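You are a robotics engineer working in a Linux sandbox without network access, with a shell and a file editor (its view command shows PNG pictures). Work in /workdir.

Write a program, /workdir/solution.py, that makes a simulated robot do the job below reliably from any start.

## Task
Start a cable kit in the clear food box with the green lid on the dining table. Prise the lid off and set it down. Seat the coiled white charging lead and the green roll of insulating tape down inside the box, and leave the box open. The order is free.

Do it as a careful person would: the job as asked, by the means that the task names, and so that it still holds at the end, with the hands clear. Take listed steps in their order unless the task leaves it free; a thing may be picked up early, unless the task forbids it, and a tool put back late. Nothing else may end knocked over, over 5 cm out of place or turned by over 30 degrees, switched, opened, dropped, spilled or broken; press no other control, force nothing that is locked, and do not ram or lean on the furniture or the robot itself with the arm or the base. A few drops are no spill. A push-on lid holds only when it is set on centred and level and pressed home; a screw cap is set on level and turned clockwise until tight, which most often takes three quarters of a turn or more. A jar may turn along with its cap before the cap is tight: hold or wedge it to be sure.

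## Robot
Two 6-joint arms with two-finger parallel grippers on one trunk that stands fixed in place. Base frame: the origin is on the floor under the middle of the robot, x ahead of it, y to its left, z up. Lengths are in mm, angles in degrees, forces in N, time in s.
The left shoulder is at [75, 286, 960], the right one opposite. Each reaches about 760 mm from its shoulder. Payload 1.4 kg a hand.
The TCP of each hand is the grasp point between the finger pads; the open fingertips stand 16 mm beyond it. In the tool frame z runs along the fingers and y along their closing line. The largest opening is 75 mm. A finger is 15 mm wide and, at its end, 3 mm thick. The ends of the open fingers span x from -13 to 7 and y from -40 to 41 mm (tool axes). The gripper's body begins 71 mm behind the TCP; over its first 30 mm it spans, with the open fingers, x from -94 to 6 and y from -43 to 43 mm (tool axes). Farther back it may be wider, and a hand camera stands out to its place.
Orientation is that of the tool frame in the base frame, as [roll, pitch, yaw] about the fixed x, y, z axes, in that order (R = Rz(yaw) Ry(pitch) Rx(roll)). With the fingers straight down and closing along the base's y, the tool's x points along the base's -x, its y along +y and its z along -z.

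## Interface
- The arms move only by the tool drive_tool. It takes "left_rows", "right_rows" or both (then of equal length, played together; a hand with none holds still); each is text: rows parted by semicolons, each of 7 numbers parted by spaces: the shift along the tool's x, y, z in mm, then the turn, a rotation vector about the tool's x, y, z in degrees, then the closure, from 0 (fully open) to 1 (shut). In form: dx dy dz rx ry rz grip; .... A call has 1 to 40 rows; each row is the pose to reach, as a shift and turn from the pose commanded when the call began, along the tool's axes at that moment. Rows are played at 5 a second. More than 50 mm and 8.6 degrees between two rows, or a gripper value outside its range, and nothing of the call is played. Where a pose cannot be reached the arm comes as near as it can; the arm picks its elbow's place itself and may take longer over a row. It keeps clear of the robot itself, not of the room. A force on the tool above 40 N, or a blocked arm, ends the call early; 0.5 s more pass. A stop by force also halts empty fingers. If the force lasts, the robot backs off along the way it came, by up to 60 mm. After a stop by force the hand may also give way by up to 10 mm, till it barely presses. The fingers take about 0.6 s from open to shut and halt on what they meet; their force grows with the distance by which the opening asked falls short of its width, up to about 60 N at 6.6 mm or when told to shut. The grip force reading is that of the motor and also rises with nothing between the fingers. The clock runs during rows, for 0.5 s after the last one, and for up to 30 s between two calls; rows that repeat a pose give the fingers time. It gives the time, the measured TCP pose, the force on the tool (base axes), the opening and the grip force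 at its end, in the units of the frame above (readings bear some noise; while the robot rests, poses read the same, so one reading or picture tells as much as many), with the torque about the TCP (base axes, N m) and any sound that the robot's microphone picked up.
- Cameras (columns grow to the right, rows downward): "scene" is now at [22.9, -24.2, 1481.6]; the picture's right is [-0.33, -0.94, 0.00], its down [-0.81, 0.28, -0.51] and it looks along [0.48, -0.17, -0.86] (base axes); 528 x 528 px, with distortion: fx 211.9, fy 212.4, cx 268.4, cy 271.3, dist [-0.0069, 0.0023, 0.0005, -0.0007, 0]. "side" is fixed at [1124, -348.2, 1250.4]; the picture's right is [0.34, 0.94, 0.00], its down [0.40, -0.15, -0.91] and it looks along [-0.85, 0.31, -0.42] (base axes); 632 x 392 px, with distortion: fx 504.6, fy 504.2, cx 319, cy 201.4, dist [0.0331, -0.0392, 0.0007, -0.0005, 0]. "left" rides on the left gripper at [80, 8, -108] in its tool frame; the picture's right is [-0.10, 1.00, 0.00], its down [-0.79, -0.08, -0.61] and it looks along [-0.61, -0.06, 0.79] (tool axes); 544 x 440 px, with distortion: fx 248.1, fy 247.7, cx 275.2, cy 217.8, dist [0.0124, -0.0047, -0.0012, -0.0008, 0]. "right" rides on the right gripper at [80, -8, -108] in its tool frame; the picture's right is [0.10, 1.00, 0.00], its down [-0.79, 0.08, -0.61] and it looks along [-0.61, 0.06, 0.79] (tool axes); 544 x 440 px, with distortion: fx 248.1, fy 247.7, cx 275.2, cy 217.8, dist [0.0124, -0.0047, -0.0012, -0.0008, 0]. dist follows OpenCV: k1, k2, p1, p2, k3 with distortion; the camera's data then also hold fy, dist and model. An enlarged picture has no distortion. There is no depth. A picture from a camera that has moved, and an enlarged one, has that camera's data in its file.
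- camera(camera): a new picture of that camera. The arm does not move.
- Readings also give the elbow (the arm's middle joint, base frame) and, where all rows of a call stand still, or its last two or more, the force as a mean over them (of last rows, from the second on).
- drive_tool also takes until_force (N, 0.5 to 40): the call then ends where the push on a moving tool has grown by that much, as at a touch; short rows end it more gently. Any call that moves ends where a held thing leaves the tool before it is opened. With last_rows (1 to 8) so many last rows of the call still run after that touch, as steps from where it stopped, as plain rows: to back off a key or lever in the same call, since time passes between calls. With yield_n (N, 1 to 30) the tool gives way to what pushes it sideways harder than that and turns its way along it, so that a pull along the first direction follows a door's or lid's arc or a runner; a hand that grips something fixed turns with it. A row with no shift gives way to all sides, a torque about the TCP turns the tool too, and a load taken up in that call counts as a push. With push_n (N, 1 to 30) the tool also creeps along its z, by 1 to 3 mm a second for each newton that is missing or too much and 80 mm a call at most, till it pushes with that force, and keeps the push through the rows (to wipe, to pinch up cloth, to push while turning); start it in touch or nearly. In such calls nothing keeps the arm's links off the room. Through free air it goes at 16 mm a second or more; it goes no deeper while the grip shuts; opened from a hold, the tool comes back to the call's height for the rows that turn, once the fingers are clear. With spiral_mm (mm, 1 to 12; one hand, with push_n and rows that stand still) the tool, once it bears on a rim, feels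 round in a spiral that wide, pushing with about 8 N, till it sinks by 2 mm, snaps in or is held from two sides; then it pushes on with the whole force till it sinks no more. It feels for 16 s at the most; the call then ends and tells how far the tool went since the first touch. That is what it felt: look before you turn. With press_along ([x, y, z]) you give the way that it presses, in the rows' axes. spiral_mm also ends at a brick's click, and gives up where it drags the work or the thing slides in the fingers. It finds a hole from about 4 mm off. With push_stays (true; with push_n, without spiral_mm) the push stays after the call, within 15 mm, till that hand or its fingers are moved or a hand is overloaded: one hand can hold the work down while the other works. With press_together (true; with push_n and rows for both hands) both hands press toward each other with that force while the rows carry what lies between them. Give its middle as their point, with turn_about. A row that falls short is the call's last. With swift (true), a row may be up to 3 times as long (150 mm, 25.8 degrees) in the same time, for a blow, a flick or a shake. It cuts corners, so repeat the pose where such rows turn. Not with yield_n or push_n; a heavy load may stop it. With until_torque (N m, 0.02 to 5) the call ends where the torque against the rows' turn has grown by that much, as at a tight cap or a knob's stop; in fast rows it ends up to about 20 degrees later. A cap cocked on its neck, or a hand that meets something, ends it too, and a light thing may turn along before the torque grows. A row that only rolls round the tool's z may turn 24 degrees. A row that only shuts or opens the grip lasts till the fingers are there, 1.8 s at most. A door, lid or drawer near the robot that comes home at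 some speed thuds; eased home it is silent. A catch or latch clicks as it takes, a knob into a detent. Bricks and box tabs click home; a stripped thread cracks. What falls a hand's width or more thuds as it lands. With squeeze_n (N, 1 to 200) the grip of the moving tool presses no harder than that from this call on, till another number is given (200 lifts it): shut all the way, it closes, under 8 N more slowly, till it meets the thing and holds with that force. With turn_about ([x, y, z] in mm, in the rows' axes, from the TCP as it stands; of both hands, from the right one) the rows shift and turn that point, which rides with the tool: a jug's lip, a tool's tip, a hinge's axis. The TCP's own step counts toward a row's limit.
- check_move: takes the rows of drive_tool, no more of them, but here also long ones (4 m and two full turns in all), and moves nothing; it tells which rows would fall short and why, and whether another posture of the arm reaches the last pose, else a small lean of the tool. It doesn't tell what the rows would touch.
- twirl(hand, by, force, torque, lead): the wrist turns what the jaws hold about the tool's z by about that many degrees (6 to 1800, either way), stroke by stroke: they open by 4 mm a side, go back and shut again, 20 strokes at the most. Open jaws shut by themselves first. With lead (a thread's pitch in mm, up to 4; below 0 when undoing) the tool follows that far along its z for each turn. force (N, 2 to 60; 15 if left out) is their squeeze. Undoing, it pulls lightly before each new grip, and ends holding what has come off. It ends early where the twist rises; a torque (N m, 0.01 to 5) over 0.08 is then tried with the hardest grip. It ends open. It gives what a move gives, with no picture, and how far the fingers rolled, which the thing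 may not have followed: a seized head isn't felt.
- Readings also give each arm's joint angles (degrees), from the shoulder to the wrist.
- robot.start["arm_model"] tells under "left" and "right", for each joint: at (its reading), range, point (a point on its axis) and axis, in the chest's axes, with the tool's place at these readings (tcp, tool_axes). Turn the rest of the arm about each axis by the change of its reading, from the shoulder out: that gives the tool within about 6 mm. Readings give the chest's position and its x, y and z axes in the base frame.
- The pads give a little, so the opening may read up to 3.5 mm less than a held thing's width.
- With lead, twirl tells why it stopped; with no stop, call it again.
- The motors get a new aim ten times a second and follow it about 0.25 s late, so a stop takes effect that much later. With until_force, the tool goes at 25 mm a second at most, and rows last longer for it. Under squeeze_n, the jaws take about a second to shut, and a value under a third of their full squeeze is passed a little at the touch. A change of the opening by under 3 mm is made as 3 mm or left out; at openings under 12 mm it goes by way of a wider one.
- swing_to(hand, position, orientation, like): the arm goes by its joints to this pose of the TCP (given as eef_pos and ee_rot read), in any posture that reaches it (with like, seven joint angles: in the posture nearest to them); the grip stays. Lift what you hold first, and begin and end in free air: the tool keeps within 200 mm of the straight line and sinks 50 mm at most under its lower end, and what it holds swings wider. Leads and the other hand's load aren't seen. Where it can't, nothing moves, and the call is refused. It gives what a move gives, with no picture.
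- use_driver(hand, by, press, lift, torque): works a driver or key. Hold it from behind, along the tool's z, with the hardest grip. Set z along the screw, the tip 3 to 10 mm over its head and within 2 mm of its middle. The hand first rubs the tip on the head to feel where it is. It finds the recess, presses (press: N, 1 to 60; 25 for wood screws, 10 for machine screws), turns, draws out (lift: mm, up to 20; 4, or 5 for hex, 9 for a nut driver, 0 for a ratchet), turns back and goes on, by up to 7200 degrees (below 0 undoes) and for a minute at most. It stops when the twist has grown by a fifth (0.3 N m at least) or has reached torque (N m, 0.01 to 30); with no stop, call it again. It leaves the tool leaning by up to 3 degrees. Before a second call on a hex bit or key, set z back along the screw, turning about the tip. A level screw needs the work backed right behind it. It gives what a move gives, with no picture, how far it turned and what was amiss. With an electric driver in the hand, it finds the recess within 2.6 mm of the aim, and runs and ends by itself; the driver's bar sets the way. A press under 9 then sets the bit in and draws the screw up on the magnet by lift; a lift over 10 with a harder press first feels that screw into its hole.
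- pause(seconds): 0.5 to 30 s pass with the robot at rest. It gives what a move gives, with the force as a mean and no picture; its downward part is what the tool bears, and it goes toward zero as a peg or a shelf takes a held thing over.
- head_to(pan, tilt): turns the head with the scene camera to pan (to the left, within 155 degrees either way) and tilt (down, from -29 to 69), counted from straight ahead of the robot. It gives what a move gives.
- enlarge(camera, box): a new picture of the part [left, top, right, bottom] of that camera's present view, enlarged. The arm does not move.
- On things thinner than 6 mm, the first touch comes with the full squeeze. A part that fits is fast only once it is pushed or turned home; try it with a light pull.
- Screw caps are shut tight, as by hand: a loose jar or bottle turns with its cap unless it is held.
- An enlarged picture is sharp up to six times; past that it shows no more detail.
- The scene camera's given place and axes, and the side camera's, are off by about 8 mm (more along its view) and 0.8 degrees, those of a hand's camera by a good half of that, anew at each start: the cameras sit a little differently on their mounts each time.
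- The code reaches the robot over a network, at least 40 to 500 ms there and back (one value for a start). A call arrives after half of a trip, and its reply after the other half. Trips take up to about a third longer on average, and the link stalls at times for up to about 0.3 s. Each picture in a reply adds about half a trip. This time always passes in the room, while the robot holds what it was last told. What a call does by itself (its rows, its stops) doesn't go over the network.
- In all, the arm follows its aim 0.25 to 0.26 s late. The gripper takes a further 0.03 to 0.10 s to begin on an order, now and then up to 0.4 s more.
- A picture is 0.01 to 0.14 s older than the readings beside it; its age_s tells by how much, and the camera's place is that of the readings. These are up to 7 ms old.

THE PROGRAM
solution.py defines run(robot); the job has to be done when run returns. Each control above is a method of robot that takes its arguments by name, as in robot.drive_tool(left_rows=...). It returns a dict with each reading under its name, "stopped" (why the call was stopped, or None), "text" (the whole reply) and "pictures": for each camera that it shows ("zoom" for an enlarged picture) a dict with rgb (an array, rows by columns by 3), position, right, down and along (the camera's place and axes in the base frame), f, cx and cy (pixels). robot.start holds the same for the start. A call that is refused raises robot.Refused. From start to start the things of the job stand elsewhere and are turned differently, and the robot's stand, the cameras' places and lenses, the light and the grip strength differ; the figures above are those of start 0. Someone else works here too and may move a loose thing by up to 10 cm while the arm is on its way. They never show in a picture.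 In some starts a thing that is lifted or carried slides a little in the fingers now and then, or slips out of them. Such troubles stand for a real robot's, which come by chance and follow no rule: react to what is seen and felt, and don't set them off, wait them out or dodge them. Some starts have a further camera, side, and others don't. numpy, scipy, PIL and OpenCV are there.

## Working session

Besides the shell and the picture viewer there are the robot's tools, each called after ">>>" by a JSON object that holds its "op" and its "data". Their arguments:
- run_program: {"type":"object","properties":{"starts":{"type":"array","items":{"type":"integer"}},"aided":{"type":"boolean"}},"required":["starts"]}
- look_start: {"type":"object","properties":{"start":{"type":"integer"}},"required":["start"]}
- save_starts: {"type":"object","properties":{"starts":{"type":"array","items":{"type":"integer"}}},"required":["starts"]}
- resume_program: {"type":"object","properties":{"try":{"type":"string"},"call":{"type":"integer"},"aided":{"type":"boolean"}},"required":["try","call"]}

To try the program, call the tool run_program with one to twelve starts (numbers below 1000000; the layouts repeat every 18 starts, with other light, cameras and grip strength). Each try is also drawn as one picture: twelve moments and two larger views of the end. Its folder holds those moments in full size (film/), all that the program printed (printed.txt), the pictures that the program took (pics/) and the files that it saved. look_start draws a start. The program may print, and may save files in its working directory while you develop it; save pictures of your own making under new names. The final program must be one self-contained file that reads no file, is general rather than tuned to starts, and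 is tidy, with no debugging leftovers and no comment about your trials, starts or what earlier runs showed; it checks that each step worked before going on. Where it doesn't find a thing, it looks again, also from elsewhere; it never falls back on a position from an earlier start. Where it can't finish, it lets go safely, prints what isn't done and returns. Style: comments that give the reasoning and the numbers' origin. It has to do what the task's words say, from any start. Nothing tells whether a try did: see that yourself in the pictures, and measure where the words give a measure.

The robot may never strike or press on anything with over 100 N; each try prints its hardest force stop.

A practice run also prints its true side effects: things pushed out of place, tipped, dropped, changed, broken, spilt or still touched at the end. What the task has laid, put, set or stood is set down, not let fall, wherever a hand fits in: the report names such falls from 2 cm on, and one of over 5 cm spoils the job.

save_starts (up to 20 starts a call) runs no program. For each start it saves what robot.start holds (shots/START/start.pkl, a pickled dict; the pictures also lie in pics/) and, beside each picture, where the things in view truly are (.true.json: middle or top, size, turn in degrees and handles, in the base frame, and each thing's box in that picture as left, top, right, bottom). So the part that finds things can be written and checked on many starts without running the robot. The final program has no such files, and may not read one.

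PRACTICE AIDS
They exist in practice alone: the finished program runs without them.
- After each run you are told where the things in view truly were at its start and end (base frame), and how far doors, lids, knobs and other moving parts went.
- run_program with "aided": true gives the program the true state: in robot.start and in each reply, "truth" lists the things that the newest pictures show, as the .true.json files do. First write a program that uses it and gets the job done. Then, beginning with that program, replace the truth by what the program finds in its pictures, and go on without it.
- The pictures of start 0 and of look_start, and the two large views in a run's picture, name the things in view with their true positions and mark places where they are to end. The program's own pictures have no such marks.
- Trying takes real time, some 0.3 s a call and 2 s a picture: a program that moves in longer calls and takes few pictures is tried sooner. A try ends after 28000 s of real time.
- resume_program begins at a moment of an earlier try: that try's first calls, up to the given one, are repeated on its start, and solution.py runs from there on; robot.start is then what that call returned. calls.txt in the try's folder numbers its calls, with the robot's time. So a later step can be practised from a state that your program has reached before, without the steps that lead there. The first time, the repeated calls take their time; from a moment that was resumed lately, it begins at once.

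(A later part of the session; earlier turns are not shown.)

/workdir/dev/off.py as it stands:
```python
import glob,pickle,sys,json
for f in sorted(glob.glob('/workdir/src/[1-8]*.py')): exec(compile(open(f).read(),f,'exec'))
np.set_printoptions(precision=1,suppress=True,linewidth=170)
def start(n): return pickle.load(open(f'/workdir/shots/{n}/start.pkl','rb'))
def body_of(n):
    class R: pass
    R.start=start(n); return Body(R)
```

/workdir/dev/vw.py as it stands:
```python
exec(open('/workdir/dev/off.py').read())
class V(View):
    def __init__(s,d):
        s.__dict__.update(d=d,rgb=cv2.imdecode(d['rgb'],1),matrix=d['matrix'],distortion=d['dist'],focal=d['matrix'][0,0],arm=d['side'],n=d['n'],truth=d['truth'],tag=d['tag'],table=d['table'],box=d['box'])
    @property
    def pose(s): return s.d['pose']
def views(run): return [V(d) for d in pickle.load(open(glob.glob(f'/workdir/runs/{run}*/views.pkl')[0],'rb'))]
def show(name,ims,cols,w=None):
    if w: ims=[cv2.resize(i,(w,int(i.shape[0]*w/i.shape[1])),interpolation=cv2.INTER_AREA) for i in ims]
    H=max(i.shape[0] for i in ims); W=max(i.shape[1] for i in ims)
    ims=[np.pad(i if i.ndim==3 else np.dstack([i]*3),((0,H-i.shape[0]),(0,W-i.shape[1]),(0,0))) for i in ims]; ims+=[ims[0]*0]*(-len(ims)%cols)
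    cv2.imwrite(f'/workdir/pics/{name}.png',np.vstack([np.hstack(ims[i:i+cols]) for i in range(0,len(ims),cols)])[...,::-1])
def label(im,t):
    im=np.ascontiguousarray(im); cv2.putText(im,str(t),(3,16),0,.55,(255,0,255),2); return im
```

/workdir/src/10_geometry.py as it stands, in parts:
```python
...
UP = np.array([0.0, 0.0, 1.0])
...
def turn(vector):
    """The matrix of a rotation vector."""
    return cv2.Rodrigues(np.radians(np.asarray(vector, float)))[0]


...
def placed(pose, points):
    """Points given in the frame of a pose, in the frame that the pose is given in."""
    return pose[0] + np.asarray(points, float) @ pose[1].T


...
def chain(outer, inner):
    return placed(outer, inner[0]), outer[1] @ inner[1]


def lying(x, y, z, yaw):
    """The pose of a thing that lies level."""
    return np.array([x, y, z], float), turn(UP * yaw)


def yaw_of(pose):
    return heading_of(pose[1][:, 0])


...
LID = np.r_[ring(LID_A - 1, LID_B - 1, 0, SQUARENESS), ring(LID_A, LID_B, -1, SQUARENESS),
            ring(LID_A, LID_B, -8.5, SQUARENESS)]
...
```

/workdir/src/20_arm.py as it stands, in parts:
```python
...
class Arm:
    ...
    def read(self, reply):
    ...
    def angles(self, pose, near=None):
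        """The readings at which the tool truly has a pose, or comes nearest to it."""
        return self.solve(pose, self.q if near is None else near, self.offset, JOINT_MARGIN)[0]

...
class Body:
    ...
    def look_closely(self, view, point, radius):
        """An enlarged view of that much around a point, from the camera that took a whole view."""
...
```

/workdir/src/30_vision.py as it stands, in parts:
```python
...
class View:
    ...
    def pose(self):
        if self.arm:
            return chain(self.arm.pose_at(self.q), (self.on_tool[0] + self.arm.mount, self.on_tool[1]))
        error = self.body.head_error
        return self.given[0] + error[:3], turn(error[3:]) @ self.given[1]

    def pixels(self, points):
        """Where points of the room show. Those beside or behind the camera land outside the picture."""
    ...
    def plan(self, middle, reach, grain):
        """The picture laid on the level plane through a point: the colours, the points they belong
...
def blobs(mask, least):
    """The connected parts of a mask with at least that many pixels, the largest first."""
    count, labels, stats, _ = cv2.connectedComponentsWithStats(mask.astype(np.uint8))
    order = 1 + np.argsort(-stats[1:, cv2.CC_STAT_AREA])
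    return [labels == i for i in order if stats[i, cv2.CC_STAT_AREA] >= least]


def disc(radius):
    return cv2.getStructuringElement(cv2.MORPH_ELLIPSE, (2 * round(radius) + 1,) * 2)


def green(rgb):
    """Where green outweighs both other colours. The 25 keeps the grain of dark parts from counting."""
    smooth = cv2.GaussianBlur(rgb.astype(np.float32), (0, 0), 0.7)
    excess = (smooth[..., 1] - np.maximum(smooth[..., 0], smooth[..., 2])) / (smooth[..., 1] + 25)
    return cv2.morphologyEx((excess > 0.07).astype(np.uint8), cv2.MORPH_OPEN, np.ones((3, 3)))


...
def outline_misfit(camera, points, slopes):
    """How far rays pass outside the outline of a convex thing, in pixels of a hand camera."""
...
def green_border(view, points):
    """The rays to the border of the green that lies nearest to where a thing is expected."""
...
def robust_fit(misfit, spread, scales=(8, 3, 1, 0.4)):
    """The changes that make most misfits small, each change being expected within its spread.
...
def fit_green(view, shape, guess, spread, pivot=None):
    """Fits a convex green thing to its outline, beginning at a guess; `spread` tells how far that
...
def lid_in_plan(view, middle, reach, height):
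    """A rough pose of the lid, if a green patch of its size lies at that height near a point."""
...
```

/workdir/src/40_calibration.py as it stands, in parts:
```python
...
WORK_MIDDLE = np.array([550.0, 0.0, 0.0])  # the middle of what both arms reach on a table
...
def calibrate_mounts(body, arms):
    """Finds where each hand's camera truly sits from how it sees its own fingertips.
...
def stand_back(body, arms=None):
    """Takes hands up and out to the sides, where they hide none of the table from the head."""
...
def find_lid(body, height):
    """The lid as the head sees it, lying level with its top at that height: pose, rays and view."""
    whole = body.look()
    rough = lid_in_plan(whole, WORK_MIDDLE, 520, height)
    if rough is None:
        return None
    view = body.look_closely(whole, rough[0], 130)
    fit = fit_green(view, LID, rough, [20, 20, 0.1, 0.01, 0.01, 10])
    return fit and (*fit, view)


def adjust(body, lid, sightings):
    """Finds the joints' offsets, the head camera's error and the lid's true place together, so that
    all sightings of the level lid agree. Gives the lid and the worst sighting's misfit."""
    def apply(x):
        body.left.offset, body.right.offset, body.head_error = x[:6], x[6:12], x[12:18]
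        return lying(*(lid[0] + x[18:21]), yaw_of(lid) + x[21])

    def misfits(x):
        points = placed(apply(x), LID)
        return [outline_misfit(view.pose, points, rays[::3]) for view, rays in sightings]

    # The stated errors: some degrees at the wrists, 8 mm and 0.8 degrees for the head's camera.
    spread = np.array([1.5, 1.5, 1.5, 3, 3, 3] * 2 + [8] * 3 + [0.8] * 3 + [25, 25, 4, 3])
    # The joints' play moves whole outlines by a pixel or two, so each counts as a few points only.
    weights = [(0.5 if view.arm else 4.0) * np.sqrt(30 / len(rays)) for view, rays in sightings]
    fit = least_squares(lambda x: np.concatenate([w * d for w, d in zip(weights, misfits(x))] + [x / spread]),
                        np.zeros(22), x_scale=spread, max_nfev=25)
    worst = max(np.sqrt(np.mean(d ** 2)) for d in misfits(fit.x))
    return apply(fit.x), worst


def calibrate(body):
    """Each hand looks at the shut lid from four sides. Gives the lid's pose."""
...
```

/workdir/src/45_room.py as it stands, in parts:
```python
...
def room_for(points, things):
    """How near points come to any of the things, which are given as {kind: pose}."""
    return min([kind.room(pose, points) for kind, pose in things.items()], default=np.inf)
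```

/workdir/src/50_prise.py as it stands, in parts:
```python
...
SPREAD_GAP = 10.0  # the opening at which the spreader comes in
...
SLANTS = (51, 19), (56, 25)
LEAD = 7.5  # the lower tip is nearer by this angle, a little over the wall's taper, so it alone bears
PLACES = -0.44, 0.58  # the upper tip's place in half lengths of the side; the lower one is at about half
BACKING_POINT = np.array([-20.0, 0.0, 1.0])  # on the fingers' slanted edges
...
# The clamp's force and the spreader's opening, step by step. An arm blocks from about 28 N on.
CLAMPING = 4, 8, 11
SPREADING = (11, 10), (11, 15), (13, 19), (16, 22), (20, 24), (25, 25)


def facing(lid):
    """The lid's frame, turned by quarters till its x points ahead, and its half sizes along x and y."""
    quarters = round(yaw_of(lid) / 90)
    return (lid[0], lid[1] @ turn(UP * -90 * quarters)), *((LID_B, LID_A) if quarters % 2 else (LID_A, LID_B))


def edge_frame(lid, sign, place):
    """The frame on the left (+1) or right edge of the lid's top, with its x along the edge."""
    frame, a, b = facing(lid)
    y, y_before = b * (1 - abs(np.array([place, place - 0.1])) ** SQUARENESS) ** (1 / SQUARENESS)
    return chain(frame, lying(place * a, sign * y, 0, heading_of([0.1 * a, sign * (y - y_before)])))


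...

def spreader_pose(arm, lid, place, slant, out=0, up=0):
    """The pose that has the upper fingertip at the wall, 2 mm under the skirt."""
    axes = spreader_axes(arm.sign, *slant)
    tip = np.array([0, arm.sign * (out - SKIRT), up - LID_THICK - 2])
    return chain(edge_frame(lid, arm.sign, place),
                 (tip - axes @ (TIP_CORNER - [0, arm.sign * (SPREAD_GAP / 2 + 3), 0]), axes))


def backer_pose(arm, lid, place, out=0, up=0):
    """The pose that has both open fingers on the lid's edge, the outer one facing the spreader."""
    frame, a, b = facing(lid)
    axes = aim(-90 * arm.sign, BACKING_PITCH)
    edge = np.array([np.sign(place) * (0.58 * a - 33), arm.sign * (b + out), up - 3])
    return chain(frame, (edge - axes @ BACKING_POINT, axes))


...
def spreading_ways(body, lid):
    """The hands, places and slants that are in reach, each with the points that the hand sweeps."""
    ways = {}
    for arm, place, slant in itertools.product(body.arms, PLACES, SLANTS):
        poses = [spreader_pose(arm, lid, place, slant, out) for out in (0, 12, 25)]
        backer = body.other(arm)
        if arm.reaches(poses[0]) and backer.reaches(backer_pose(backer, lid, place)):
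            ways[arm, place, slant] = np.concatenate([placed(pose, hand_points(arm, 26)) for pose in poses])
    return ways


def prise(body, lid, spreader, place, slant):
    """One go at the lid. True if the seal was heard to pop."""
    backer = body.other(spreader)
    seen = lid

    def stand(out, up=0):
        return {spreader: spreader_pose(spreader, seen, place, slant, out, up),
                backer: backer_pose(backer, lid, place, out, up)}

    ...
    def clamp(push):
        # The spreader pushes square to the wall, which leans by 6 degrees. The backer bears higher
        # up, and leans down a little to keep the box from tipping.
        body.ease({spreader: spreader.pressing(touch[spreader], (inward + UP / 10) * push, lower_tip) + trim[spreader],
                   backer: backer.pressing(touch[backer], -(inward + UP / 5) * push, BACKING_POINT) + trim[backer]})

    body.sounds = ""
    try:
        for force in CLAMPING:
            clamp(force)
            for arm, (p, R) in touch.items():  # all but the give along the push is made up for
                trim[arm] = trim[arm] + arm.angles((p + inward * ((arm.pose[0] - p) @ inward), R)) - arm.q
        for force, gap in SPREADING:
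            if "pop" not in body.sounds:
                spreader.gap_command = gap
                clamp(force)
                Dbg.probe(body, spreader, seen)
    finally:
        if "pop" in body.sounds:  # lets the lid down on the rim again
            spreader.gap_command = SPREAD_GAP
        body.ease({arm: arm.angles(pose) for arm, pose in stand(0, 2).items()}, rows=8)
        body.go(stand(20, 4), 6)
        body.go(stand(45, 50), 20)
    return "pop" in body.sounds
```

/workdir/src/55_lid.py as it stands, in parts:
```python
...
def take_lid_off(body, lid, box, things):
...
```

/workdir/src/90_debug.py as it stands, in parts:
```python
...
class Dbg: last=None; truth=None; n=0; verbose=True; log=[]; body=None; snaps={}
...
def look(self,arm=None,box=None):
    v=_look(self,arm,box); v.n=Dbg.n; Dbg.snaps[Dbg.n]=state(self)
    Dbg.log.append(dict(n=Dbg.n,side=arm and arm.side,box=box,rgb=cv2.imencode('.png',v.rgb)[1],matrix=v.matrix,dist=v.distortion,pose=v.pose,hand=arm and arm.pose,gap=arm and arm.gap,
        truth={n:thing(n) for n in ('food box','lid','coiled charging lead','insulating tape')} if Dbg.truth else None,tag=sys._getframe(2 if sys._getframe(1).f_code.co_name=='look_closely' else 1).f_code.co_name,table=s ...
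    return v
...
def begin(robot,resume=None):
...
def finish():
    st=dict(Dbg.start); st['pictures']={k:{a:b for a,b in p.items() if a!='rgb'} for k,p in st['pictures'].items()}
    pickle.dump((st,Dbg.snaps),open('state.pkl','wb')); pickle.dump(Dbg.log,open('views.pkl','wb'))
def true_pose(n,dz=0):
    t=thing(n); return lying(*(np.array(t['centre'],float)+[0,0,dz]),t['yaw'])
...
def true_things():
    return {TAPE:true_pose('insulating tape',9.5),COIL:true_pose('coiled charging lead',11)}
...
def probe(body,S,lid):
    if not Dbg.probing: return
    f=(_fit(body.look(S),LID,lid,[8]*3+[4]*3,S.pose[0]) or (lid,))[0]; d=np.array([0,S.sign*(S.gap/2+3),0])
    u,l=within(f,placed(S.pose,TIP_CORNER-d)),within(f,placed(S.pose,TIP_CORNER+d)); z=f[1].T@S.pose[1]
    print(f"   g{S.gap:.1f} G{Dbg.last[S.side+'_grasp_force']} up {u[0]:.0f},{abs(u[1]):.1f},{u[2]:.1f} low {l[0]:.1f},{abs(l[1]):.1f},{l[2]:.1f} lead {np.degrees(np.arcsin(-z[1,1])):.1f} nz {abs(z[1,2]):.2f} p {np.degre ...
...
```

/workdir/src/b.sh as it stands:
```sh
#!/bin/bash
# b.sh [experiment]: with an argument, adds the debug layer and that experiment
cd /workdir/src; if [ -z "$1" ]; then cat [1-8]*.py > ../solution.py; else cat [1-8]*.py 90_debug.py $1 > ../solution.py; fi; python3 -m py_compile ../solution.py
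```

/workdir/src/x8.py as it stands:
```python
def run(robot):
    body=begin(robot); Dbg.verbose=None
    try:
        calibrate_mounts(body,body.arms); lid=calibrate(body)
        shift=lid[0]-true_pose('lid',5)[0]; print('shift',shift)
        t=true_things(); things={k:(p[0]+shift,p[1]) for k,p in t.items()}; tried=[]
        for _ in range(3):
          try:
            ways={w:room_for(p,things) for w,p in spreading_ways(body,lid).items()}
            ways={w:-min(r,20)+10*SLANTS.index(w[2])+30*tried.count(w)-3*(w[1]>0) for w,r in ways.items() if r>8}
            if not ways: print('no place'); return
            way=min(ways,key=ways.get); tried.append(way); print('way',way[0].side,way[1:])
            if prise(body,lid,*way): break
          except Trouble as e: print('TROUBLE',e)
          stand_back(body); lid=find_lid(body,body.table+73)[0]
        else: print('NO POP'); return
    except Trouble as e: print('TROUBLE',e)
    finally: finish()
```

```bash
cd /workdir && cat > dev/r8.py <<'EOF'
exec(open('/workdir/dev/vw.py').read())
v=[v for v in views(sys.argv[1]) if v.tag=='find_lid'][0]
c,p,s=v.plan(np.r_[WORK_MIDDLE[:2],829],520,3.)
g=green(c); b=cv2.morphologyEx(g, cv2.MORPH_OPEN, disc(22/3))
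show('t',[v.rgb,c,(g*100+b*155).astype(np.uint8)],3)
for part in blobs(b,200): print(part.sum(),cv2.minAreaRect(p[part][:,:2].astype(np.float32)))
EOF
python3 dev/r8.py 038_start15
```

```text
2515 ((552.0, -40.0), (132.0, 180.0), 90.0)
```

View /workdir/pics/t.png

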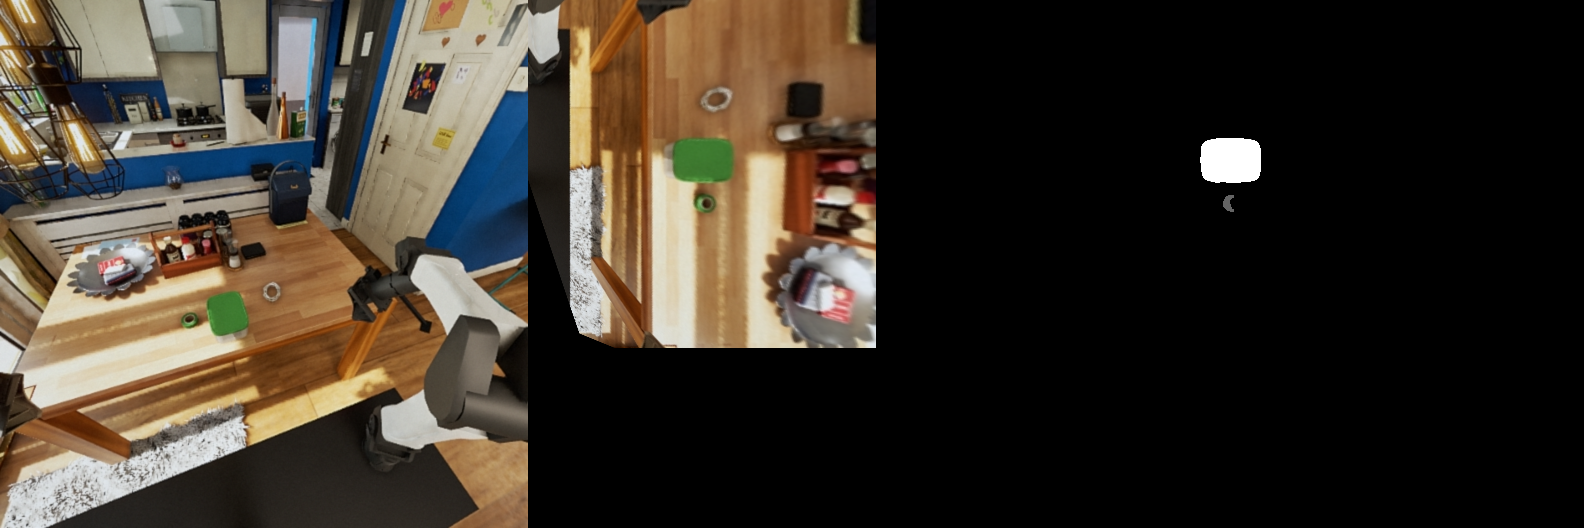

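```bash
cd /workdir && cat > dev/r8.py <<'EOF'
exec(open('/workdir/dev/vw.py').read())
w,v=[v for v in views(sys.argv[1]) if v.tag=='find_lid'][:2]
rough=lid_in_plan(w,WORK_MIDDLE,520,833); print(rough)
sl=green_border(v,placed(rough,LID)); print(len(sl))
mv=lambda x:(rough[0]+x[:3],turn(x[3:])@rough[1])
mf=lambda x:outline_misfit(v.pose,placed(mv(x),LID),sl)
x=robust_fit(mf,np.array([20,20,.1,.01,.01,10])); print(x,np.percentile(mf(x),[5,25,50,75,95])*10,v.focal,(abs(mf(x))<.4).mean())
im=v.rgb.copy()
for p in v.pixels(placed(mv(x),LID)): cv2.circle(im,tuple(p.astype(int)),1,(255,0,255),-1)
show('t',[im],1)
EOF
python3 dev/r8.py 038_start15; python3 -c "
import pickle
for i in range(18):
    p=pickle.load(open(f'/workdir/shots/{i}/start.pkl','rb'))['pictures']['scene']; print(i,p['f'],p['position'],p['rgb'].shape)"
```

```text
(array([552., -40., 833.]), array([[1., 0., 0.],
       [0., 1., 0.],
       [0., 0., 1.]]))
201
[ 3.3 -2.  -0.   0.   0.  -0.2] [-16.4  -9.3  -4.9  -2.3  -1.8] 1383.9 0.39800995024875624
0 211.9 [  22.9  -24.2 1481.6] (528, 528, 3)
1 244.4 [  33.2   -3.2 1488.4] (528, 528, 3)
2 207.1 [  28.7  -21.1 1486.4] (528, 528, 3)
3 245.2 [  26.    -5.2 1480.7] (528, 528, 3)
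4 211.7 [  32.8   11.8 1488.8] (528, 528, 3)
5 254.1 [  38.7   20.8 1499.1] (528, 528, 3)
6 223.2 [ 3.2900e+01 -5.0000e-01  1.4881e+03] (528, 528, 3)
7 234.0 [  36.    13.5 1493.1] (528, 528, 3)
8 238.4 [  14.6    4.3 1471.1] (528, 528, 3)
9 265.2 [  25.3    5.5 1480.1] (528, 528, 3)
10 206.3 [  29.8    7.9 1484.9] (528, 528, 3)
11 228.8 [  32.2    9.4 1487.8] (528, 528, 3)
12 229.1 [  19.6  -10.6 1475.7] (528, 528, 3)
13 256.8 [  22.6   -9.5 1477.9] (528, 528, 3)
14 262.7 [  27.8   -8.3 1482.8] (528, 528, 3)
15 230.6 [  39.1  -28.1 1503.2] (528, 528, 3)
16 260.9 [  39.2  -19.7 1499.5] (528, 528, 3)
17 216.4 [3.9400e+01 2.0000e-01 1.4965e+03] (528, 528, 3)
```

View /workdir/pics/t.png

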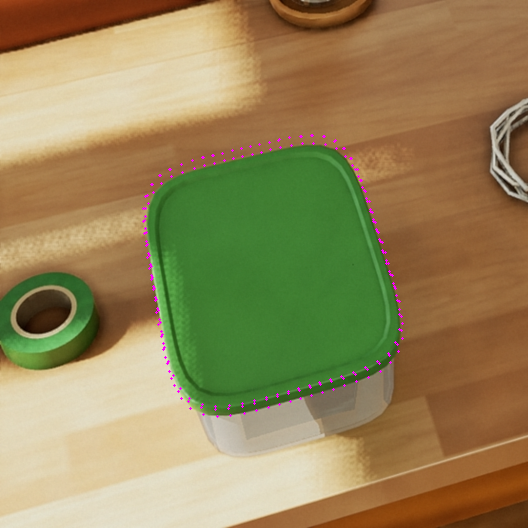

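```bash
cd /workdir/src && python3 - <<'EOF'
import re
def sub(f,a,b):
    s=open(f).read(); assert a in s,(f,a); open(f,'w').write(s.replace(a,b))
sub('30_vision.py','''        error = self.body.head_error
        return self.given[0] + error[:3], turn(error[3:]) @ self.given[1]
''','''        return chain(self.given, (self.body.head_error[:3], turn(self.body.head_error[3:])))
''')
sub('40_calibration.py','''    fit = fit_green(view, LID, rough, [20, 20, 0.1, 0.01, 0.01, 10])
    return fit and (*fit, view)
''','''    fit = fit_green(view, LID, rough, [20, 20, 20, 0.5, 0.5, 10])
    if fit is None:
        return None
    # The distance is free in the fit, as the camera's place is least sure along its view.
    camera, (middle, _), rays = view.pose[0], *fit
    middle = camera + (middle - camera) * (height - camera[2]) / (middle - camera)[2]
    return lying(*middle, yaw_of(fit[0])), rays, view
''')
sub('40_calibration.py','[8] * 3 + [0.8] * 3','[8, 8, 20] + [0.8] * 3')
sub('50_prise.py','''CLAMPING = 4, 8, 11
SPREADING = (11, 10), (11, 15), (13, 19), (16, 22), (20, 24), (25, 25)
''','''PRISING = [(4, 10), (8, 10), (12, 10), (12, 16), (12, 22),
           (12, 10), (15, 10), (18, 10), (18, 16), (18, 22),
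           (18, 10), (21, 10), (24, 10), (24, 16), (24, 22)]
''')
sub('50_prise.py','''        for force in CLAMPING:
            clamp(force)
            for arm, (p, R) in touch.items():  # all but the give along the push is made up for
                trim[arm] = trim[arm] + arm.angles((p + inward * ((arm.pose[0] - p) @ inward), R)) - arm.q
        for force, gap in SPREADING:
            if "pop" not in body.sounds:
                spreader.gap_command = gap
                clamp(force)
                Dbg.probe(body, spreader, seen)
''','''        for force, gap in PRISING:
            spreader.gap_command = gap
            clamp(force)
            if force > 10: Dbg.probe(body, spreader, seen)
            if "pop" in body.sounds:
                break
            if gap == SPREAD_GAP:  # all but the give along the push is made up for
                for arm, (p, R) in touch.items():
                    trim[arm] = trim[arm] + arm.angles((p + inward * ((arm.pose[0] - p) @ inward), R)) - arm.q
''')
sub('50_prise.py','PLACES = -0.44, 0.58','PLACES = -0.44, 0.50')
EOF
./b.sh x8.py
```

```text
(no output)
```

>>> {"op": "run_program", "data": {"starts": [1,11,15,10], "aided": true}}

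```text
start 1: the program ran to its end; ended at 71 s after 53 calls; force stops 0; side effects: none; picture: runs/042_start1/film.png
truly, at the start (base frame, mm): food box middle [530.0, 0.0, 795.0], turned 0.0 degrees; coiled charging lead middle [589.0, -289.0, 771.0], turned 52.0 degrees; food box top [530.0, 0.0, 764.0], turned 0.0 degrees; insulating tape middle [563.0, 191.0, 769.0], turned -39.0 degrees; lid middle [530.0, 0.0, 828.0], turned 0.0 degrees
truly, at the end (base frame, mm): food box middle [527.0, -3.0, 795.0], turned 5.0 degrees; coiled charging lead middle [589.0, -289.0, 771.0], turned 52.0 degrees; food box top [527.0, -3.0, 764.0], turned 5.0 degrees; insulating tape middle [563.0, 191.0, 769.0], turned -39.0 degrees; lid middle [527.0, -3.0, 829.0], turned 3.0 degrees; salt mill top middle [853.0, -94.0, 881.0], turned to 0.0 degrees (shut 0.0, open 360.0); salt mill middle [853.0, -94.0, 810.0], turned -90.0 degrees; mill tray middle [898.0, -88.0, 767.0], turned -82.0 degrees; mayonnaise bottle middle [902.0, 103.0, 847.0], turned -40.0 degrees; lid middle [903.0, 18.0, 886.0], turned -30.0 degrees; chilli sauce bottle middle [902.0, 18.0, 829.0], turned -30.0 degrees; lid middle [902.0, 103.0, 921.0], turned -40.0 degrees; wallet flap middle [922.0, -205.0, 780.0], turned to -0.0 degrees (shut 0.0, open 175.0); wallet middle [922.0, -205.0, 766.0], turned -86.0 degrees; pepper mill top middle [942.0, -82.0, 881.0], turned to 0.0 degrees (shut 0.0, open 360.0); pepper mill middle [942.0, -82.0, 810.0], turned -90.0 degrees
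truly, parts that move: salt mill top turns from 0 (shut) to 360 (open) degrees: 0 at the start, 0 to 0 on the way, 0 at the end; pepper mill top turns from 0 (shut) to 360 (open) degrees: 0 at the start, 0 to 0 on the way, 0 at the end; wallet flap turns from 0 (shut) to 175 (open) degrees: -0 at the start, -0 to -0 on the way, -0 at the end
box [530, 0, 795] y0 t0 | lid [530, 0, 828] y0 t0 | coil [589, -289, 771] y52 t0 | tape [563, 191, 769] y-39 t0
adjust 9 [533.   -1.9 834.5] -0.3 worst 1.00 [-0.1 -0.3 -0.  -0.1 -0.  -0.5] [-1.   0.5 -0.5  1.7 -0.7 -1.5] [ 1.8  0.1 -0.6  0.2  0.6  0.3] [-4.3  0.1  3.6] [4.5 4.3 0.9] 0.7s
shift [ 3.  -1.9  1.5]
way right (0.5, (51, 19))
   g10.0 G0.1 up 43,64.0,-10.6 low 33.4,61.6,-23.3 lead 8.7 nz 0.72 p 18 z820 [ -1 -12   3] [-4 11  2] y4,4 t0,0 
   g16.0 G0.1 up 45,64.7,-10.3 low 31.6,61.3,-27.7 lead 8.9 nz 0.72 p 19 z818 [ -2 -13   1] [-5 12  0] y4,4 t0,0 
   g22.0 G0.0 up 49,65.5,-5.7 low 32.9,61.2,-28.1 lead 8.9 nz 0.71 p 18 z820 [ -1 -12   1] [-5 12  2] y4,4 t0,0 
   g9.6 G0.1 up 52,62.4,-10.9 low 42.9,60.1,-23.3 lead 8.7 nz 0.72 p 19 z820 [  0 -11   1] [-2 11  1] y3,3 t0,0 
   g9.6 G0.1 up 55,61.9,-11.3 low 46.1,59.6,-23.7 lead 8.8 nz 0.72 p 19 z820 [  1 -12   0] [-2 12  4] y3,3 t1,1 
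[49] l [544.7  67.7 816.9] F[ 1 14  4] g66 ; r [571.9 -77.4 821.2] F[  3 -14   0] g10  pop box [527, -5, 795] y4 t0 | lid [527, -6, 831] y3 t2
   g9.6 G0.0 up 56,60.6,-11.9 low 46.7,57.8,-24.3 lead 10.1 nz 0.72 p 17 z821 [  3 -14   0] [ 1 14  4] y4,3 t0,2 pop

start 11: the program ran to its end; ended at 167 s after 165 calls; force stops 0; side effects: none; picture: runs/042_start11/film.png
truly, at the start (base frame, mm): food box middle [480.0, 0.0, 795.0], turned 0.0 degrees; coiled charging lead middle [449.0, -195.0, 771.0], turned 92.0 degrees; insulating tape middle [385.0, 220.0, 769.0], turned 174.0 degrees; lid middle [480.0, 0.0, 828.0], turned 0.0 degrees
truly, at the end (base frame, mm): food box middle [495.0, 4.0, 795.0], turned -10.0 degrees; coiled charging lead middle [449.0, -195.0, 771.0], turned 92.0 degrees; food box top [495.0, 4.0, 764.0], turned -10.0 degrees; insulating tape middle [385.0, 220.0, 769.0], turned 174.0 degrees
truly, parts that move: salt mill top turns from 0 (shut) to 360 (open) degrees: 0 at the start, 0 to 0 on the way, 0 at the end; pepper mill top turns from 0 (shut) to 360 (open) degrees: 0 at the start, 0 to 0 on the way, 0 at the end; wallet flap turns from 0 (shut) to 175 (open) degrees: -0 at the start, -0 to -0 on the way, -0 at the end
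[ 1 16  0] [ -4 -16   5] y-6,-6 t0,0 
   g9.1 G0.0 up 43,64.6,-9.9 low 31.9,62.4,-19.8 lead 8.4 nz 0.74 p 25 z821 [ 0 18  1] [ -6 -18   6] y-6,-6 t0,0 
   g15.9 G0.1 up 45,65.7,-9.0 low 28.8,62.4,-23.4 lead 8.5 nz 0.73 p 25 z820 [ 3 17  1] [ -9 -18   9] y-6,-6 t0,0 
   g21.7 G0.1 up 47,65.9,-8.4 low 26.0,61.8,-26.5 lead 8.4 nz 0.73 p 26 z819 [ 1 16  1] [ -7 -20   7] y-6,-6 t0,0 
   g9.2 G0.1 up 41,64.5,-12.6 low 30.2,62.3,-22.5 lead 8.4 nz 0.74 p 26 z819 [ 1 17  1] [ -7 -18   6] y-6,-6 t0,0 
   g9.1 G0.1 up 42,64.6,-11.5 low 30.7,62.3,-21.3 lead 8.8 nz 0.73 p 25 z820 [ 0 20  1] [ -7 -21   9] y-6,-6 t0,0 
   g9.1 G0.0 up 41,64.4,-12.9 low 29.5,62.1,-22.6 lead 8.8 nz 0.73 p 26 z819 [-1 23  0] [ -5 -22   9] y-6,-6 t0,0 
   g15.8 G0.1 up 45,65.3,-10.7 low 28.4,62.0,-24.8 lead 8.9 nz 0.73 p 26 z819 [ 0 24  0] [ -5 -23  10] y-6,-6 t0,0 
   g21.6 G0.1 up 48,66.1,-8.2 low 27.3,61.9,-26.2 lead 8.8 nz 0.73 p 26 z819 [ 0 23  1] [ -6 -24  11] y-6,-6 t0,0 
way left (0.5, (51, 19))
   g9.6 G0.0 up 41,64.2,-9.9 low 31.7,62.0,-22.4 lead 8.2 nz 0.72 p 19 z819 [ 0 12  0] [  1 -12   4] y-9,-9 t0,0 
   g15.4 G0.0 up 43,65.0,-9.8 low 30.1,62.0,-26.8 lead 7.9 nz 0.72 p 19 z816 [-1 12  1] [ -3 -13   5] y-9,-9 t0,0 
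   g22.2 G0.0 up 46,65.7,-7.9 low 29.9,61.3,-30.4 lead 9.0 nz 0.72 p 18 z818 [ 1 12  0] [ -3 -12   5] y-9,-9 t1,1 
   g10.1 G0.0 up 42,64.3,-12.4 low 32.7,62.0,-25.2 lead 8.3 nz 0.71 p 19 z816 [ 0 10  1] [ -3 -12   5] y-9,-9 t0,0 
   g10.1 G0.2 up 42,64.2,-12.0 low 32.9,61.9,-24.8 lead 8.3 nz 0.71 p 19 z817 [ 0 15  0] [ -6 -16   5] y-9,-9 t0,0 
   g10.1 G0.0 up 39,64.4,-13.6 low 30.0,62.1,-26.4 lead 8.2 nz 0.71 p 19 z816 [ 4 17 -1] [ -9 -20   7] y-9,-9 t0,0 
   g15.9 G0.1 up 44,64.8,-10.5 low 30.6,61.7,-27.9 lead 8.2 nz 0.71 p 19 z816 [ 4 17  0] [ -4 -19   9] y-9,-9 t0,0 
   g21.5 G0.1 up 45,66.0,-7.7 low 29.3,61.9,-29.6 lead 8.6 nz 0.72 p 19 z818 [ 4 17 -2] [ -3 -18   8] y-9,-9 t1,1 
   g10.3 G0.1 up 42,64.0,-12.0 low 32.4,61.6,-25.0 lead 8.2 nz 0.71 p 19 z817 [ 4 18 -2] [ -4 -18   8] y-9,-9 t0,0 
   g10.3 G0.1 up 41,64.5,-12.1 low 31.8,62.1,-25.0 lead 8.5 nz 0.71 p 19 z817 [ 3 20 -1] [ -2 -22  10] y-10,-10 t0,0 
   g10.2 G0.0 up 41,64.4,-11.6 low 31.4,61.9,-24.4 lead 8.8 nz 0.71 p 19 z818 [ 3 22 -1] [ -5 -25  10] y-10,-10 t0,0 
   g16.0 G0.0 up 41,65.2,-10.0 low 27.6,62.0,-27.5 lead 8.4 nz 0.70 p 20 z817 [ 3 23  1] [ -7 -25  10] y-10,-10 t0,0 
   g21.4 G0.1 up 42,66.0,-7.4 low 26.5,61.8,-29.3 lead 8.8 nz 0.70 p 19 z819 [ 3 24  0] [ -8 -25  10] y-10,-10 t1,1 
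NO POP

start 15: the program ran to its end; ended at 52 s after 52 calls; force stops 0; side effects: none; picture: runs/042_start15/film.png
truly, at the start (base frame, mm): food box middle [580.0, -50.0, 795.0], turned 0.0 degrees; coiled charging lead middle [670.0, -256.0, 771.0], turned -110.0 degrees; insulating tape middle [631.0, 92.0, 769.0], turned 151.0 degrees; lid middle [580.0, -50.0, 828.0], turned 0.0 degrees
truly, at the end (base frame, mm): food box middle [578.0, -52.0, 795.0], turned 3.0 degrees; coiled charging lead middle [670.0, -256.0, 771.0], turned -110.0 degrees; insulating tape middle [631.0, 92.0, 769.0], turned 151.0 degrees; lid middle [578.0, -52.0, 829.0], turned 2.0 degrees; salt mill top middle [903.0, -144.0, 881.0], turned to 0.0 degrees (shut 0.0, open 360.0); salt mill middle [903.0, -144.0, 810.0], turned -90.0 degrees; mill tray middle [948.0, -138.0, 767.0], turned -82.0 degrees; lid middle [952.0, -31.0, 886.0], turned -30.0 degrees; chilli sauce bottle middle [952.0, -31.0, 829.0], turned -30.0 degrees; mayonnaise bottle middle [952.0, 54.0, 847.0], turned -40.0 degrees; wallet flap middle [972.0, -255.0, 780.0], turned to -0.0 degrees (shut 0.0, open 175.0); lid middle [952.0, 54.0, 921.0], turned -40.0 degrees; wallet middle [972.0, -255.0, 766.0], turned -86.0 degrees; pepper mill top middle [992.0, -132.0, 881.0], turned to 0.0 degrees (shut 0.0, open 360.0); pepper mill middle [992.0, -132.0, 810.0], turned -90.0 degrees
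truly, parts that move: salt mill top turns from 0 (shut) to 360 (open) degrees: 0 at the start, 0 to 0 on the way, 0 at the end; wallet flap turns from 0 (shut) to 175 (open) degrees: -0 at the start, -0 to -0 on the way, -0 at the end; pepper mill top turns from 0 (shut) to 360 (open) degrees: 0 at the start, 0 to 0 on the way, 0 at the end
box [580, -50, 795] y0 t0 | lid [580, -50, 828] y0 t0 | coil [670, -256, 771] y-110 t0 | tape [631, 92, 769] y151 t0
adjust 9 [579.8 -45.2 832.9] 0.1 worst 0.89 [-1.8 -0.2  0.4  1.7 -2.1  1.6] [-0.2 -0.5  0.6 -0.2 -1.4 -1.6] [ 0.6 -5.7 -2.3  1.1 -0.1  0.1] [-3.9 -4.8  1.9] [-1.1  1.3  3.9] 1.0s
shift [-0.2  4.8 -0.1]
way left (-0.44, (51, 19))
   g9.2 G0.1 up -47,60.0,-13.9 low -56.0,58.2,-25.7 lead 6.9 nz 0.73 p 21 z816 [-4 12  2] [ -1 -10   1] y2,2 t1,1 
   g16.2 G0.0 up -39,62.5,-11.1 low -52.1,58.8,-28.5 lead 9.6 nz 0.72 p 18 z818 [-4 14  0] [ -4 -11   2] y2,2 t1,1 
   g22.1 G0.1 up -37,63.1,-9.2 low -53.2,58.0,-31.5 lead 10.5 nz 0.74 p 16 z821 [-6 14  2] [  0 -10   1] y2,2 t3,3 
   g10.2 G0.6 up -37,62.7,-9.7 low -46.5,60.1,-22.7 lead 9.3 nz 0.72 p 18 z821 [-5 13  2] [  0 -10   2] y2,2 t1,1 
   g10.2 G0.1 up -37,63.0,-9.6 low -46.6,60.3,-22.6 lead 9.5 nz 0.72 p 17 z821 [-4 16  2] [  2 -13   2] y2,2 t1,1 
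[48] l [526.9  19.7 817.6] F[-1 17 -1] g10 ; r [ 560.8 -122.   816.1] F[  5 -15   3] g66  pop box [582, -53, 795] y3 t0 | lid [581, -52, 830] y2 t1
   g10.2 G0.1 up -37,61.2,-13.9 low -47.0,58.8,-26.7 lead 8.6 nz 0.73 p 19 z818 [-1 17 -1] [  5 -15   3] y3,2 t0,1 pop

start 10: the program ran to its end; ended at 185 s after 147 calls; force stops 0; side effects: none; picture: runs/042_start10/film.png
truly, at the start (base frame, mm): food box middle [530.0, 0.0, 795.0], turned 0.0 degrees; coiled charging lead middle [479.0, -248.0, 771.0], turned -130.0 degrees; insulating tape middle [454.0, 127.0, 769.0], turned -132.0 degrees; lid middle [530.0, 0.0, 828.0], turned 0.0 degrees
truly, at the end (base frame, mm): food box middle [540.0, 0.0, 795.0], turned -11.0 degrees; coiled charging lead middle [479.0, -248.0, 771.0], turned -130.0 degrees; food box top [540.0, 0.0, 764.0], turned -11.0 degrees; insulating tape middle [454.0, 127.0, 769.0], turned -132.0 degrees; lid middle [540.0, 1.0, 829.0], turned -10.0 degrees; mayonnaise bottle middle [902.0, 103.0, 847.0], turned -40.0 degrees; salt mill top middle [853.0, -94.0, 881.0], turned to 0.0 degrees (shut 0.0, open 360.0); salt mill middle [853.0, -94.0, 810.0], turned -90.0 degrees; lid middle [902.0, 103.0, 921.0], turned -40.0 degrees; lid middle [903.0, 18.0, 886.0], turned -30.0 degrees; chilli sauce bottle middle [902.0, 18.0, 829.0], turned -30.0 degrees; condiment caddy middle [928.0, 105.0, 867.0], turned -87.0 degrees; relish bottle middle [946.0, 181.0, 842.0], turned -60.0 degrees; lid middle [946.0, 181.0, 911.0], turned -60.0 degrees; mill tray middle [898.0, -88.0, 767.0], turned -82.0 degrees; vinegar bottle middle [958.0, 36.0, 842.0], turned -50.0 degrees
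truly, parts that move: salt mill top turns from 0 (shut) to 360 (open) degrees: 0 at the start, 0 to 0 on the way, 0 at the end; wallet flap turns from 0 (shut) to 175 (open) degrees: -0 at the start, -0 to -0 on the way, -0 at the end; pepper mill top turns from 0 (shut) to 360 (open) degrees: 0 at the start, 0 to 0 on the way, 0 at the end
] y-4,-4 t0,0 
   g21.6 G0.1 up 44,66.5,-7.1 low 27.7,61.8,-29.0 lead 9.8 nz 0.71 p 18 z822 [ 2 22  1] [ -7 -22   6] y-4,-4 t1,1 
way left (0.5, (56, 25))
   g10.1 G0.0 up 41,64.6,-12.1 low 29.3,62.3,-22.5 lead 8.5 nz 0.74 p 25 z821 [ 3 11 -2] [  0 -11   4] y-7,-7 t0,0 
   g15.8 G0.2 up 44,65.5,-10.6 low 27.8,62.2,-24.8 lead 8.7 nz 0.74 p 25 z821 [ 0 10 -2] [  0 -12   4] y-7,-7 t0,0 
   g22.0 G0.0 up 48,66.1,-7.1 low 27.8,61.8,-25.5 lead 8.8 nz 0.74 p 25 z823 [ 2 11 -2] [  1 -12   4] y-7,-7 t0,0 
   g9.4 G0.0 up 44,64.4,-10.9 low 32.5,62.0,-21.0 lead 8.7 nz 0.74 p 25 z823 [ 3 10 -3] [  1 -12   4] y-7,-7 t0,0 
   g9.4 G0.1 up 42,64.5,-13.5 low 30.0,62.1,-23.3 lead 8.9 nz 0.74 p 26 z820 [ 3 13 -2] [ -7 -16   4] y-7,-7 t0,0 
   g9.4 G0.0 up 39,64.4,-15.1 low 27.1,62.2,-25.0 lead 8.5 nz 0.73 p 26 z819 [ 0 16 -3] [ -8 -18   4] y-7,-7 t0,0 
   g16.2 G0.1 up 46,65.6,-8.6 low 29.6,62.2,-23.1 lead 8.9 nz 0.73 p 26 z824 [ 4 16 -2] [-10 -19   6] y-7,-7 t0,0 
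   g22.0 G0.0 up 48,66.5,-7.2 low 27.5,62.1,-25.4 lead 8.9 nz 0.73 p 26 z823 [ 4 17 -2] [ -9 -18   6] y-7,-7 t0,0 
   g10.1 G0.0 up 44,64.7,-10.9 low 31.9,62.2,-21.4 lead 8.8 nz 0.73 p 26 z823 [ 2 16 -1] [ -8 -18   5] y-8,-7 t0,0 
   g10.1 G0.2 up 45,64.6,-9.6 low 33.2,62.0,-20.1 lead 9.2 nz 0.73 p 25 z825 [ 4 18  0] [ -8 -22   5] y-8,-8 t0,0 
   g10.1 G0.1 up 45,64.2,-9.4 low 32.9,61.5,-19.9 lead 9.6 nz 0.73 p 25 z825 [ 2 21  0] [  2 -22   8] y-8,-8 t0,0 
   g15.5 G0.1 up 46,65.3,-9.8 low 29.9,61.8,-23.7 lead 9.3 nz 0.72 p 26 z823 [ 0 20  1] [ -1 -23   8] y-8,-8 t0,0 
   g21.2 G0.1 up 48,65.6,-8.9 low 27.5,61.3,-26.6 lead 8.9 nz 0.72 p 26 z822 [-1 21  1] [ -2 -23   8] y-8,-8 t0,0 
way left (0.5, (51, 19))
   g9.0 G0.1 up 40,64.1,-12.5 low 30.9,61.9,-24.5 lead 8.2 nz 0.72 p 19 z819 [ 4 10 -2] [ -4 -12   1] y-10,-10 t0,0 
   g15.8 G0.0 up 42,64.8,-9.7 low 29.1,61.7,-27.1 lead 8.4 nz 0.71 p 19 z820 [ 5 10 -2] [ -6 -12   1] y-11,-10 t0,0 
   g21.6 G0.1 up 45,66.0,-7.5 low 28.8,61.7,-29.5 lead 9.0 nz 0.71 p 18 z821 [ 4 10 -2] [ -5 -12   1] y-11,-11 t1,1 
   g9.4 G0.0 up 43,63.8,-11.0 low 34.2,61.6,-23.3 lead 8.3 nz 0.71 p 19 z821 [ 4 10 -2] [ -6 -12   1] y-11,-11 t0,0 
   g9.4 G0.1 up 40,64.5,-11.1 low 31.3,62.2,-23.4 lead 8.5 nz 0.70 p 19 z821 [ 6 13  0] [ -9 -14   2] y-11,-10 t0,0 
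[143] l [574.8  65.1 820.3] F[-2 16  2] g9 ; r [540.7 -77.5 818. ] F[ -5 -16   4] g66  pop lid [540, 1, 830] y-10 t1
   g9.4 G0.2 up 40,62.9,-13.8 low 31.0,60.5,-26.0 lead 8.9 nz 0.71 p 19 z820 [-2 16  2] [ -5 -16   4] y-11,-10 t0,1 pop
```

```bash
cd /workdir/src && python3 - <<'EOF'
def sub(f,a,b):
    s=open(f).read(); assert a in s,(f,a); open(f,'w').write(s.replace(a,b))
f='50_prise.py'
s=open(f).read()
a=s.index('PRISING = ['); b=s.index('def facing')
s=s[:a]+'''PRISING = [(4, 10), (8, 10)] + [(force, gap) for force in (12, 15, 19, 24) for gap in (10, 10, 17, 24)]


'''+s[b:]
s=s.replace("PLACES = -0.44, 0.50  # the upper tip's place in half lengths of the side; the lower one is at about half","PLACE = -0.46  # the upper tip's place in half lengths of the side: there the corner's bend begins")
s=s.replace('def spreader_pose(arm, lid, place, slant,','def spreader_pose(arm, lid, slant,').replace('edge_frame(lid, arm.sign, place),','edge_frame(lid, arm.sign, PLACE),')
s=s.replace('def backer_pose(arm, lid, place, out','def backer_pose(arm, lid, out').replace('np.sign(place) * (0.58 * a - 33)','33 - 0.6 * a')
s=s.replace('for arm, place, slant in itertools.product(body.arms, PLACES, SLANTS)','for arm, slant in itertools.product(body.arms, SLANTS)').replace('lid, place, slant','lid, slant').replace('backer_pose(backer, lid, place','backer_pose(backer, lid').replace('ways[arm, place, slant]','ways[arm, slant]').replace('spreader, place, slant','spreader, slant').replace('seen, place, slant','seen, slant')
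s=s.replace('if force > 10: Dbg.probe','if force > 10 and gap > 20: Dbg.probe').replace('''            if "pop" in body.sounds:
                break''','''            if "pop" in body.sounds:
                print('popped at', force, gap)
                break''')
open(f,'w').write(s)
EOF
cat > x5.py <<'EOF'
def run(robot):
    body=begin(robot); Dbg.verbose=None
    try:
        calibrate_mounts(body,body.arms); lid=calibrate(body)
        shift=lid[0]-true_pose('lid',5)[0]; print('shift',shift)
        t=true_things(); things={k:(p[0]+shift,p[1]) for k,p in t.items()}; tried=[]
        whole=body.look()
        for p in things.values(): body.look_closely(whole,p[0],80)
        for _ in range(3):
          try:
            ways={w:room_for(p,things) for w,p in spreading_ways(body,lid).items()}
            ways={w:-min(r,20)+10*SLANTS.index(w[1])+30*tried.count(w) for w,r in ways.items() if r>8}
            if not ways: print('no place'); return
            way=min(ways,key=ways.get); tried.append(way); print('way',way[0].side,way[1:])
            if prise(body,lid,*way): break
          except Trouble as e: print('TROUBLE',e)
          stand_back(body); lid=find_lid(body,body.table+73)[0]
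        else: print('NO POP'); return
        stand_back(body); lid=find_lid(body,body.table+74)[0]
        box=lying(*lid[0][:2],body.table+69,yaw_of(lid)); Dbg.verbose=False
        take_lid_off(body,lid,box,things)
        whole=body.look(); body.look_closely(whole,box[0]-30*UP,130)
    except Trouble as e: print('TROUBLE',e)
    finally: finish()
EOF
./b.sh x5.py
```

```text
(no output)
```

>>> {"op": "run_program", "data": {"starts": [0,2], "aided": true}}

```text
start 0: the program crashed; ended at 66 s after 55 calls; force stops 0; side effects: none; picture: runs/043_start0/film.png
truly, at the start (base frame, mm): food box middle [530.0, -50.0, 795.0], turned 0.0 degrees; coiled charging lead middle [524.0, -319.0, 771.0], turned -144.0 degrees; insulating tape middle [530.0, 107.0, 769.0], turned -125.0 degrees; lid middle [530.0, -50.0, 828.0], turned 0.0 degrees
truly, at the end (base frame, mm): food box middle [532.0, -49.0, 795.0], turned -4.0 degrees; coiled charging lead middle [524.0, -319.0, 771.0], turned -144.0 degrees; food box top [532.0, -49.0, 764.0], turned -4.0 degrees; insulating tape middle [530.0, 107.0, 769.0], turned -125.0 degrees; lid middle [532.0, -50.0, 829.0], turned -3.0 degrees
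truly, parts that move: salt mill top turns from 0 (shut) to 360 (open) degrees: 0 at the start, 0 to 0 on the way, 0 at the end
box [530, -50, 795] y0 t0 | lid [530, -50, 828] y0 t0 | coil [524, -319, 771] y-144 t0 | tape [530, 107, 769] y-125 t0
adjust 9 [538.4 -45.  832.8] 0.5 worst 1.08 [-0.7 -0.5  0.5  0.1  1.2  4.7] [-0.1  0.3 -0.3 -0.3  0.2  6.8] [ 1.1 -4.  -1.8  0.7  0.1  0.2] [-4.6 -0.1  5.8] [ 4.   3.2 -7.7] 1.1s
shift [ 8.4  5.  -0.2]
way right ((51, 19),)
   g24.4 G0.1 up -37,65.8,-8.1 low -54.6,60.2,-32.2 lead 10.7 nz 0.73 p 17 z818 [ -2 -13   1] [ 0 12  3] y-2,-2 t3,3 
[47] l [519.8  30.  817.5] F[-2 14  5] g66 ; r [ 487.  -117.3  817.5] F[ -2 -15   1] g23  pop box [535, -50, 796] y-3 t1 | lid [535, -51, 832] y-2 t3
   g23.4 G0.2 up -38,63.7,-8.8 low -55.2,58.4,-32.2 lead 10.3 nz 0.73 p 17 z817 [ -2 -15   1] [-2 14  5] y-3,-2 t1,3 pop
popped at 15 24
Traceback (most recent call last):
  File "solution.py", line 1008, in run
    take_lid_off(body,lid,box,things)
    ~~~~~~~~~~~~^^^^^^^^^^^^^^^^^^^^^
  File "solution.py", line 853, in take_lid_off
    heading = next((h for h in (90, 86, 82, 78, 74) if all(
  File "solution.py", line 853, in <genexpr>
    heading = next((h for h in (90, 86, 82, 78, 74) if all(
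                                                       ~~~^
  File "solution.py", line 854, in <genexpr>
    arm.reaches(pinch_pose(arm, lid, h, out, up)) for out, up in ((0, 0), (30, 0), (0, 30)))), None)
                ~~~~~~~~~~^^^^^^^^^^^^^^^^^^^^^^
  File "solution.py", line 806, in pinch_pose
    frame, half = facing(lid)
    ^^^^^^^^^^^
ValueError: too many values to unpack (expected 2)

start 2: the program crashed; ended at 67 s after 60 calls; force stops 0; side effects: none; picture: runs/043_start2/film.png
truly, at the start (base frame, mm): food box middle [480.0, -50.0, 795.0], turned 0.0 degrees; coiled charging lead middle [594.0, -291.0, 771.0], turned 135.0 degrees; insulating tape middle [568.0, 164.0, 769.0], turned 135.0 degrees; lid middle [480.0, -50.0, 828.0], turned 0.0 degrees
truly, at the end (base frame, mm): food box middle [484.0, -49.0, 795.0], turned -3.0 degrees; coiled charging lead middle [594.0, -291.0, 771.0], turned 135.0 degrees; food box top [484.0, -49.0, 764.0], turned -3.0 degrees; insulating tape middle [568.0, 164.0, 769.0], turned 135.0 degrees; lid middle [484.0, -49.0, 829.0], turned -2.0 degrees
truly, parts that move: salt mill top turns from 0 (shut) to 360 (open) degrees: 0 at the start, 0 to 0 on the way, 0 at the end
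box [480, -50, 795] y0 t0 | lid [480, -50, 828] y0 t0 | coil [594, -291, 771] y135 t0 | tape [568, 164, 769] y135 t0
adjust 9 [466.7 -59.5 834.7] -0.1 worst 1.45 [ 0.6 -0.1  0.3  3.7 -0.5 -0.3] [-1.5 -0.4  1.3  4.5  0.8 -2.3] [  2.   12.6 -10.8  -0.7   0.1   0.4] [-1.  -4.3 10.3] [ 0.3  1.1 -0.3] 0.5s
shift [-13.3  -9.5   1.7]
way right ((56, 25),)
   g23.5 G0.1 up -41,65.0,-7.5 low -62.7,60.0,-26.9 lead 9.6 nz 0.75 p 23 z821 [ -4 -13   3] [-1 12  4] y-1,-1 t2,2 
   g23.5 G0.0 up -41,64.5,-8.3 low -62.4,59.6,-27.5 lead 9.7 nz 0.76 p 23 z821 [ -3 -15   3] [ 4 13  3] y-2,-2 t3,3 
[53] l [448.3  16.5 819.3] F[ 5 16  4] g66 ; r [ 407.4 -129.6  820.2] F[ -4 -20   2] g17  pop box [485, -49, 797] y-3 t2 | lid [484, -49, 832] y-2 t4
popped at 19 17
Traceback (most recent call last):
  File "solution.py", line 1008, in run
    take_lid_off(body,lid,box,things)
    ~~~~~~~~~~~~^^^^^^^^^^^^^^^^^^^^^
  File "solution.py", line 853, in take_lid_off
    heading = next((h for h in (90, 86, 82, 78, 74) if all(
  File "solution.py", line 853, in <genexpr>
    heading = next((h for h in (90, 86, 82, 78, 74) if all(
                                                       ~~~^
  File "solution.py", line 854, in <genexpr>
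    arm.reaches(pinch_pose(arm, lid, h, out, up)) for out, up in ((0, 0), (30, 0), (0, 30)))), None)
                ~~~~~~~~~~^^^^^^^^^^^^^^^^^^^^^^
  File "solution.py", line 806, in pinch_pose
    frame, half = facing(lid)
    ^^^^^^^^^^^
ValueError: too many values to unpack (expected 2)
```

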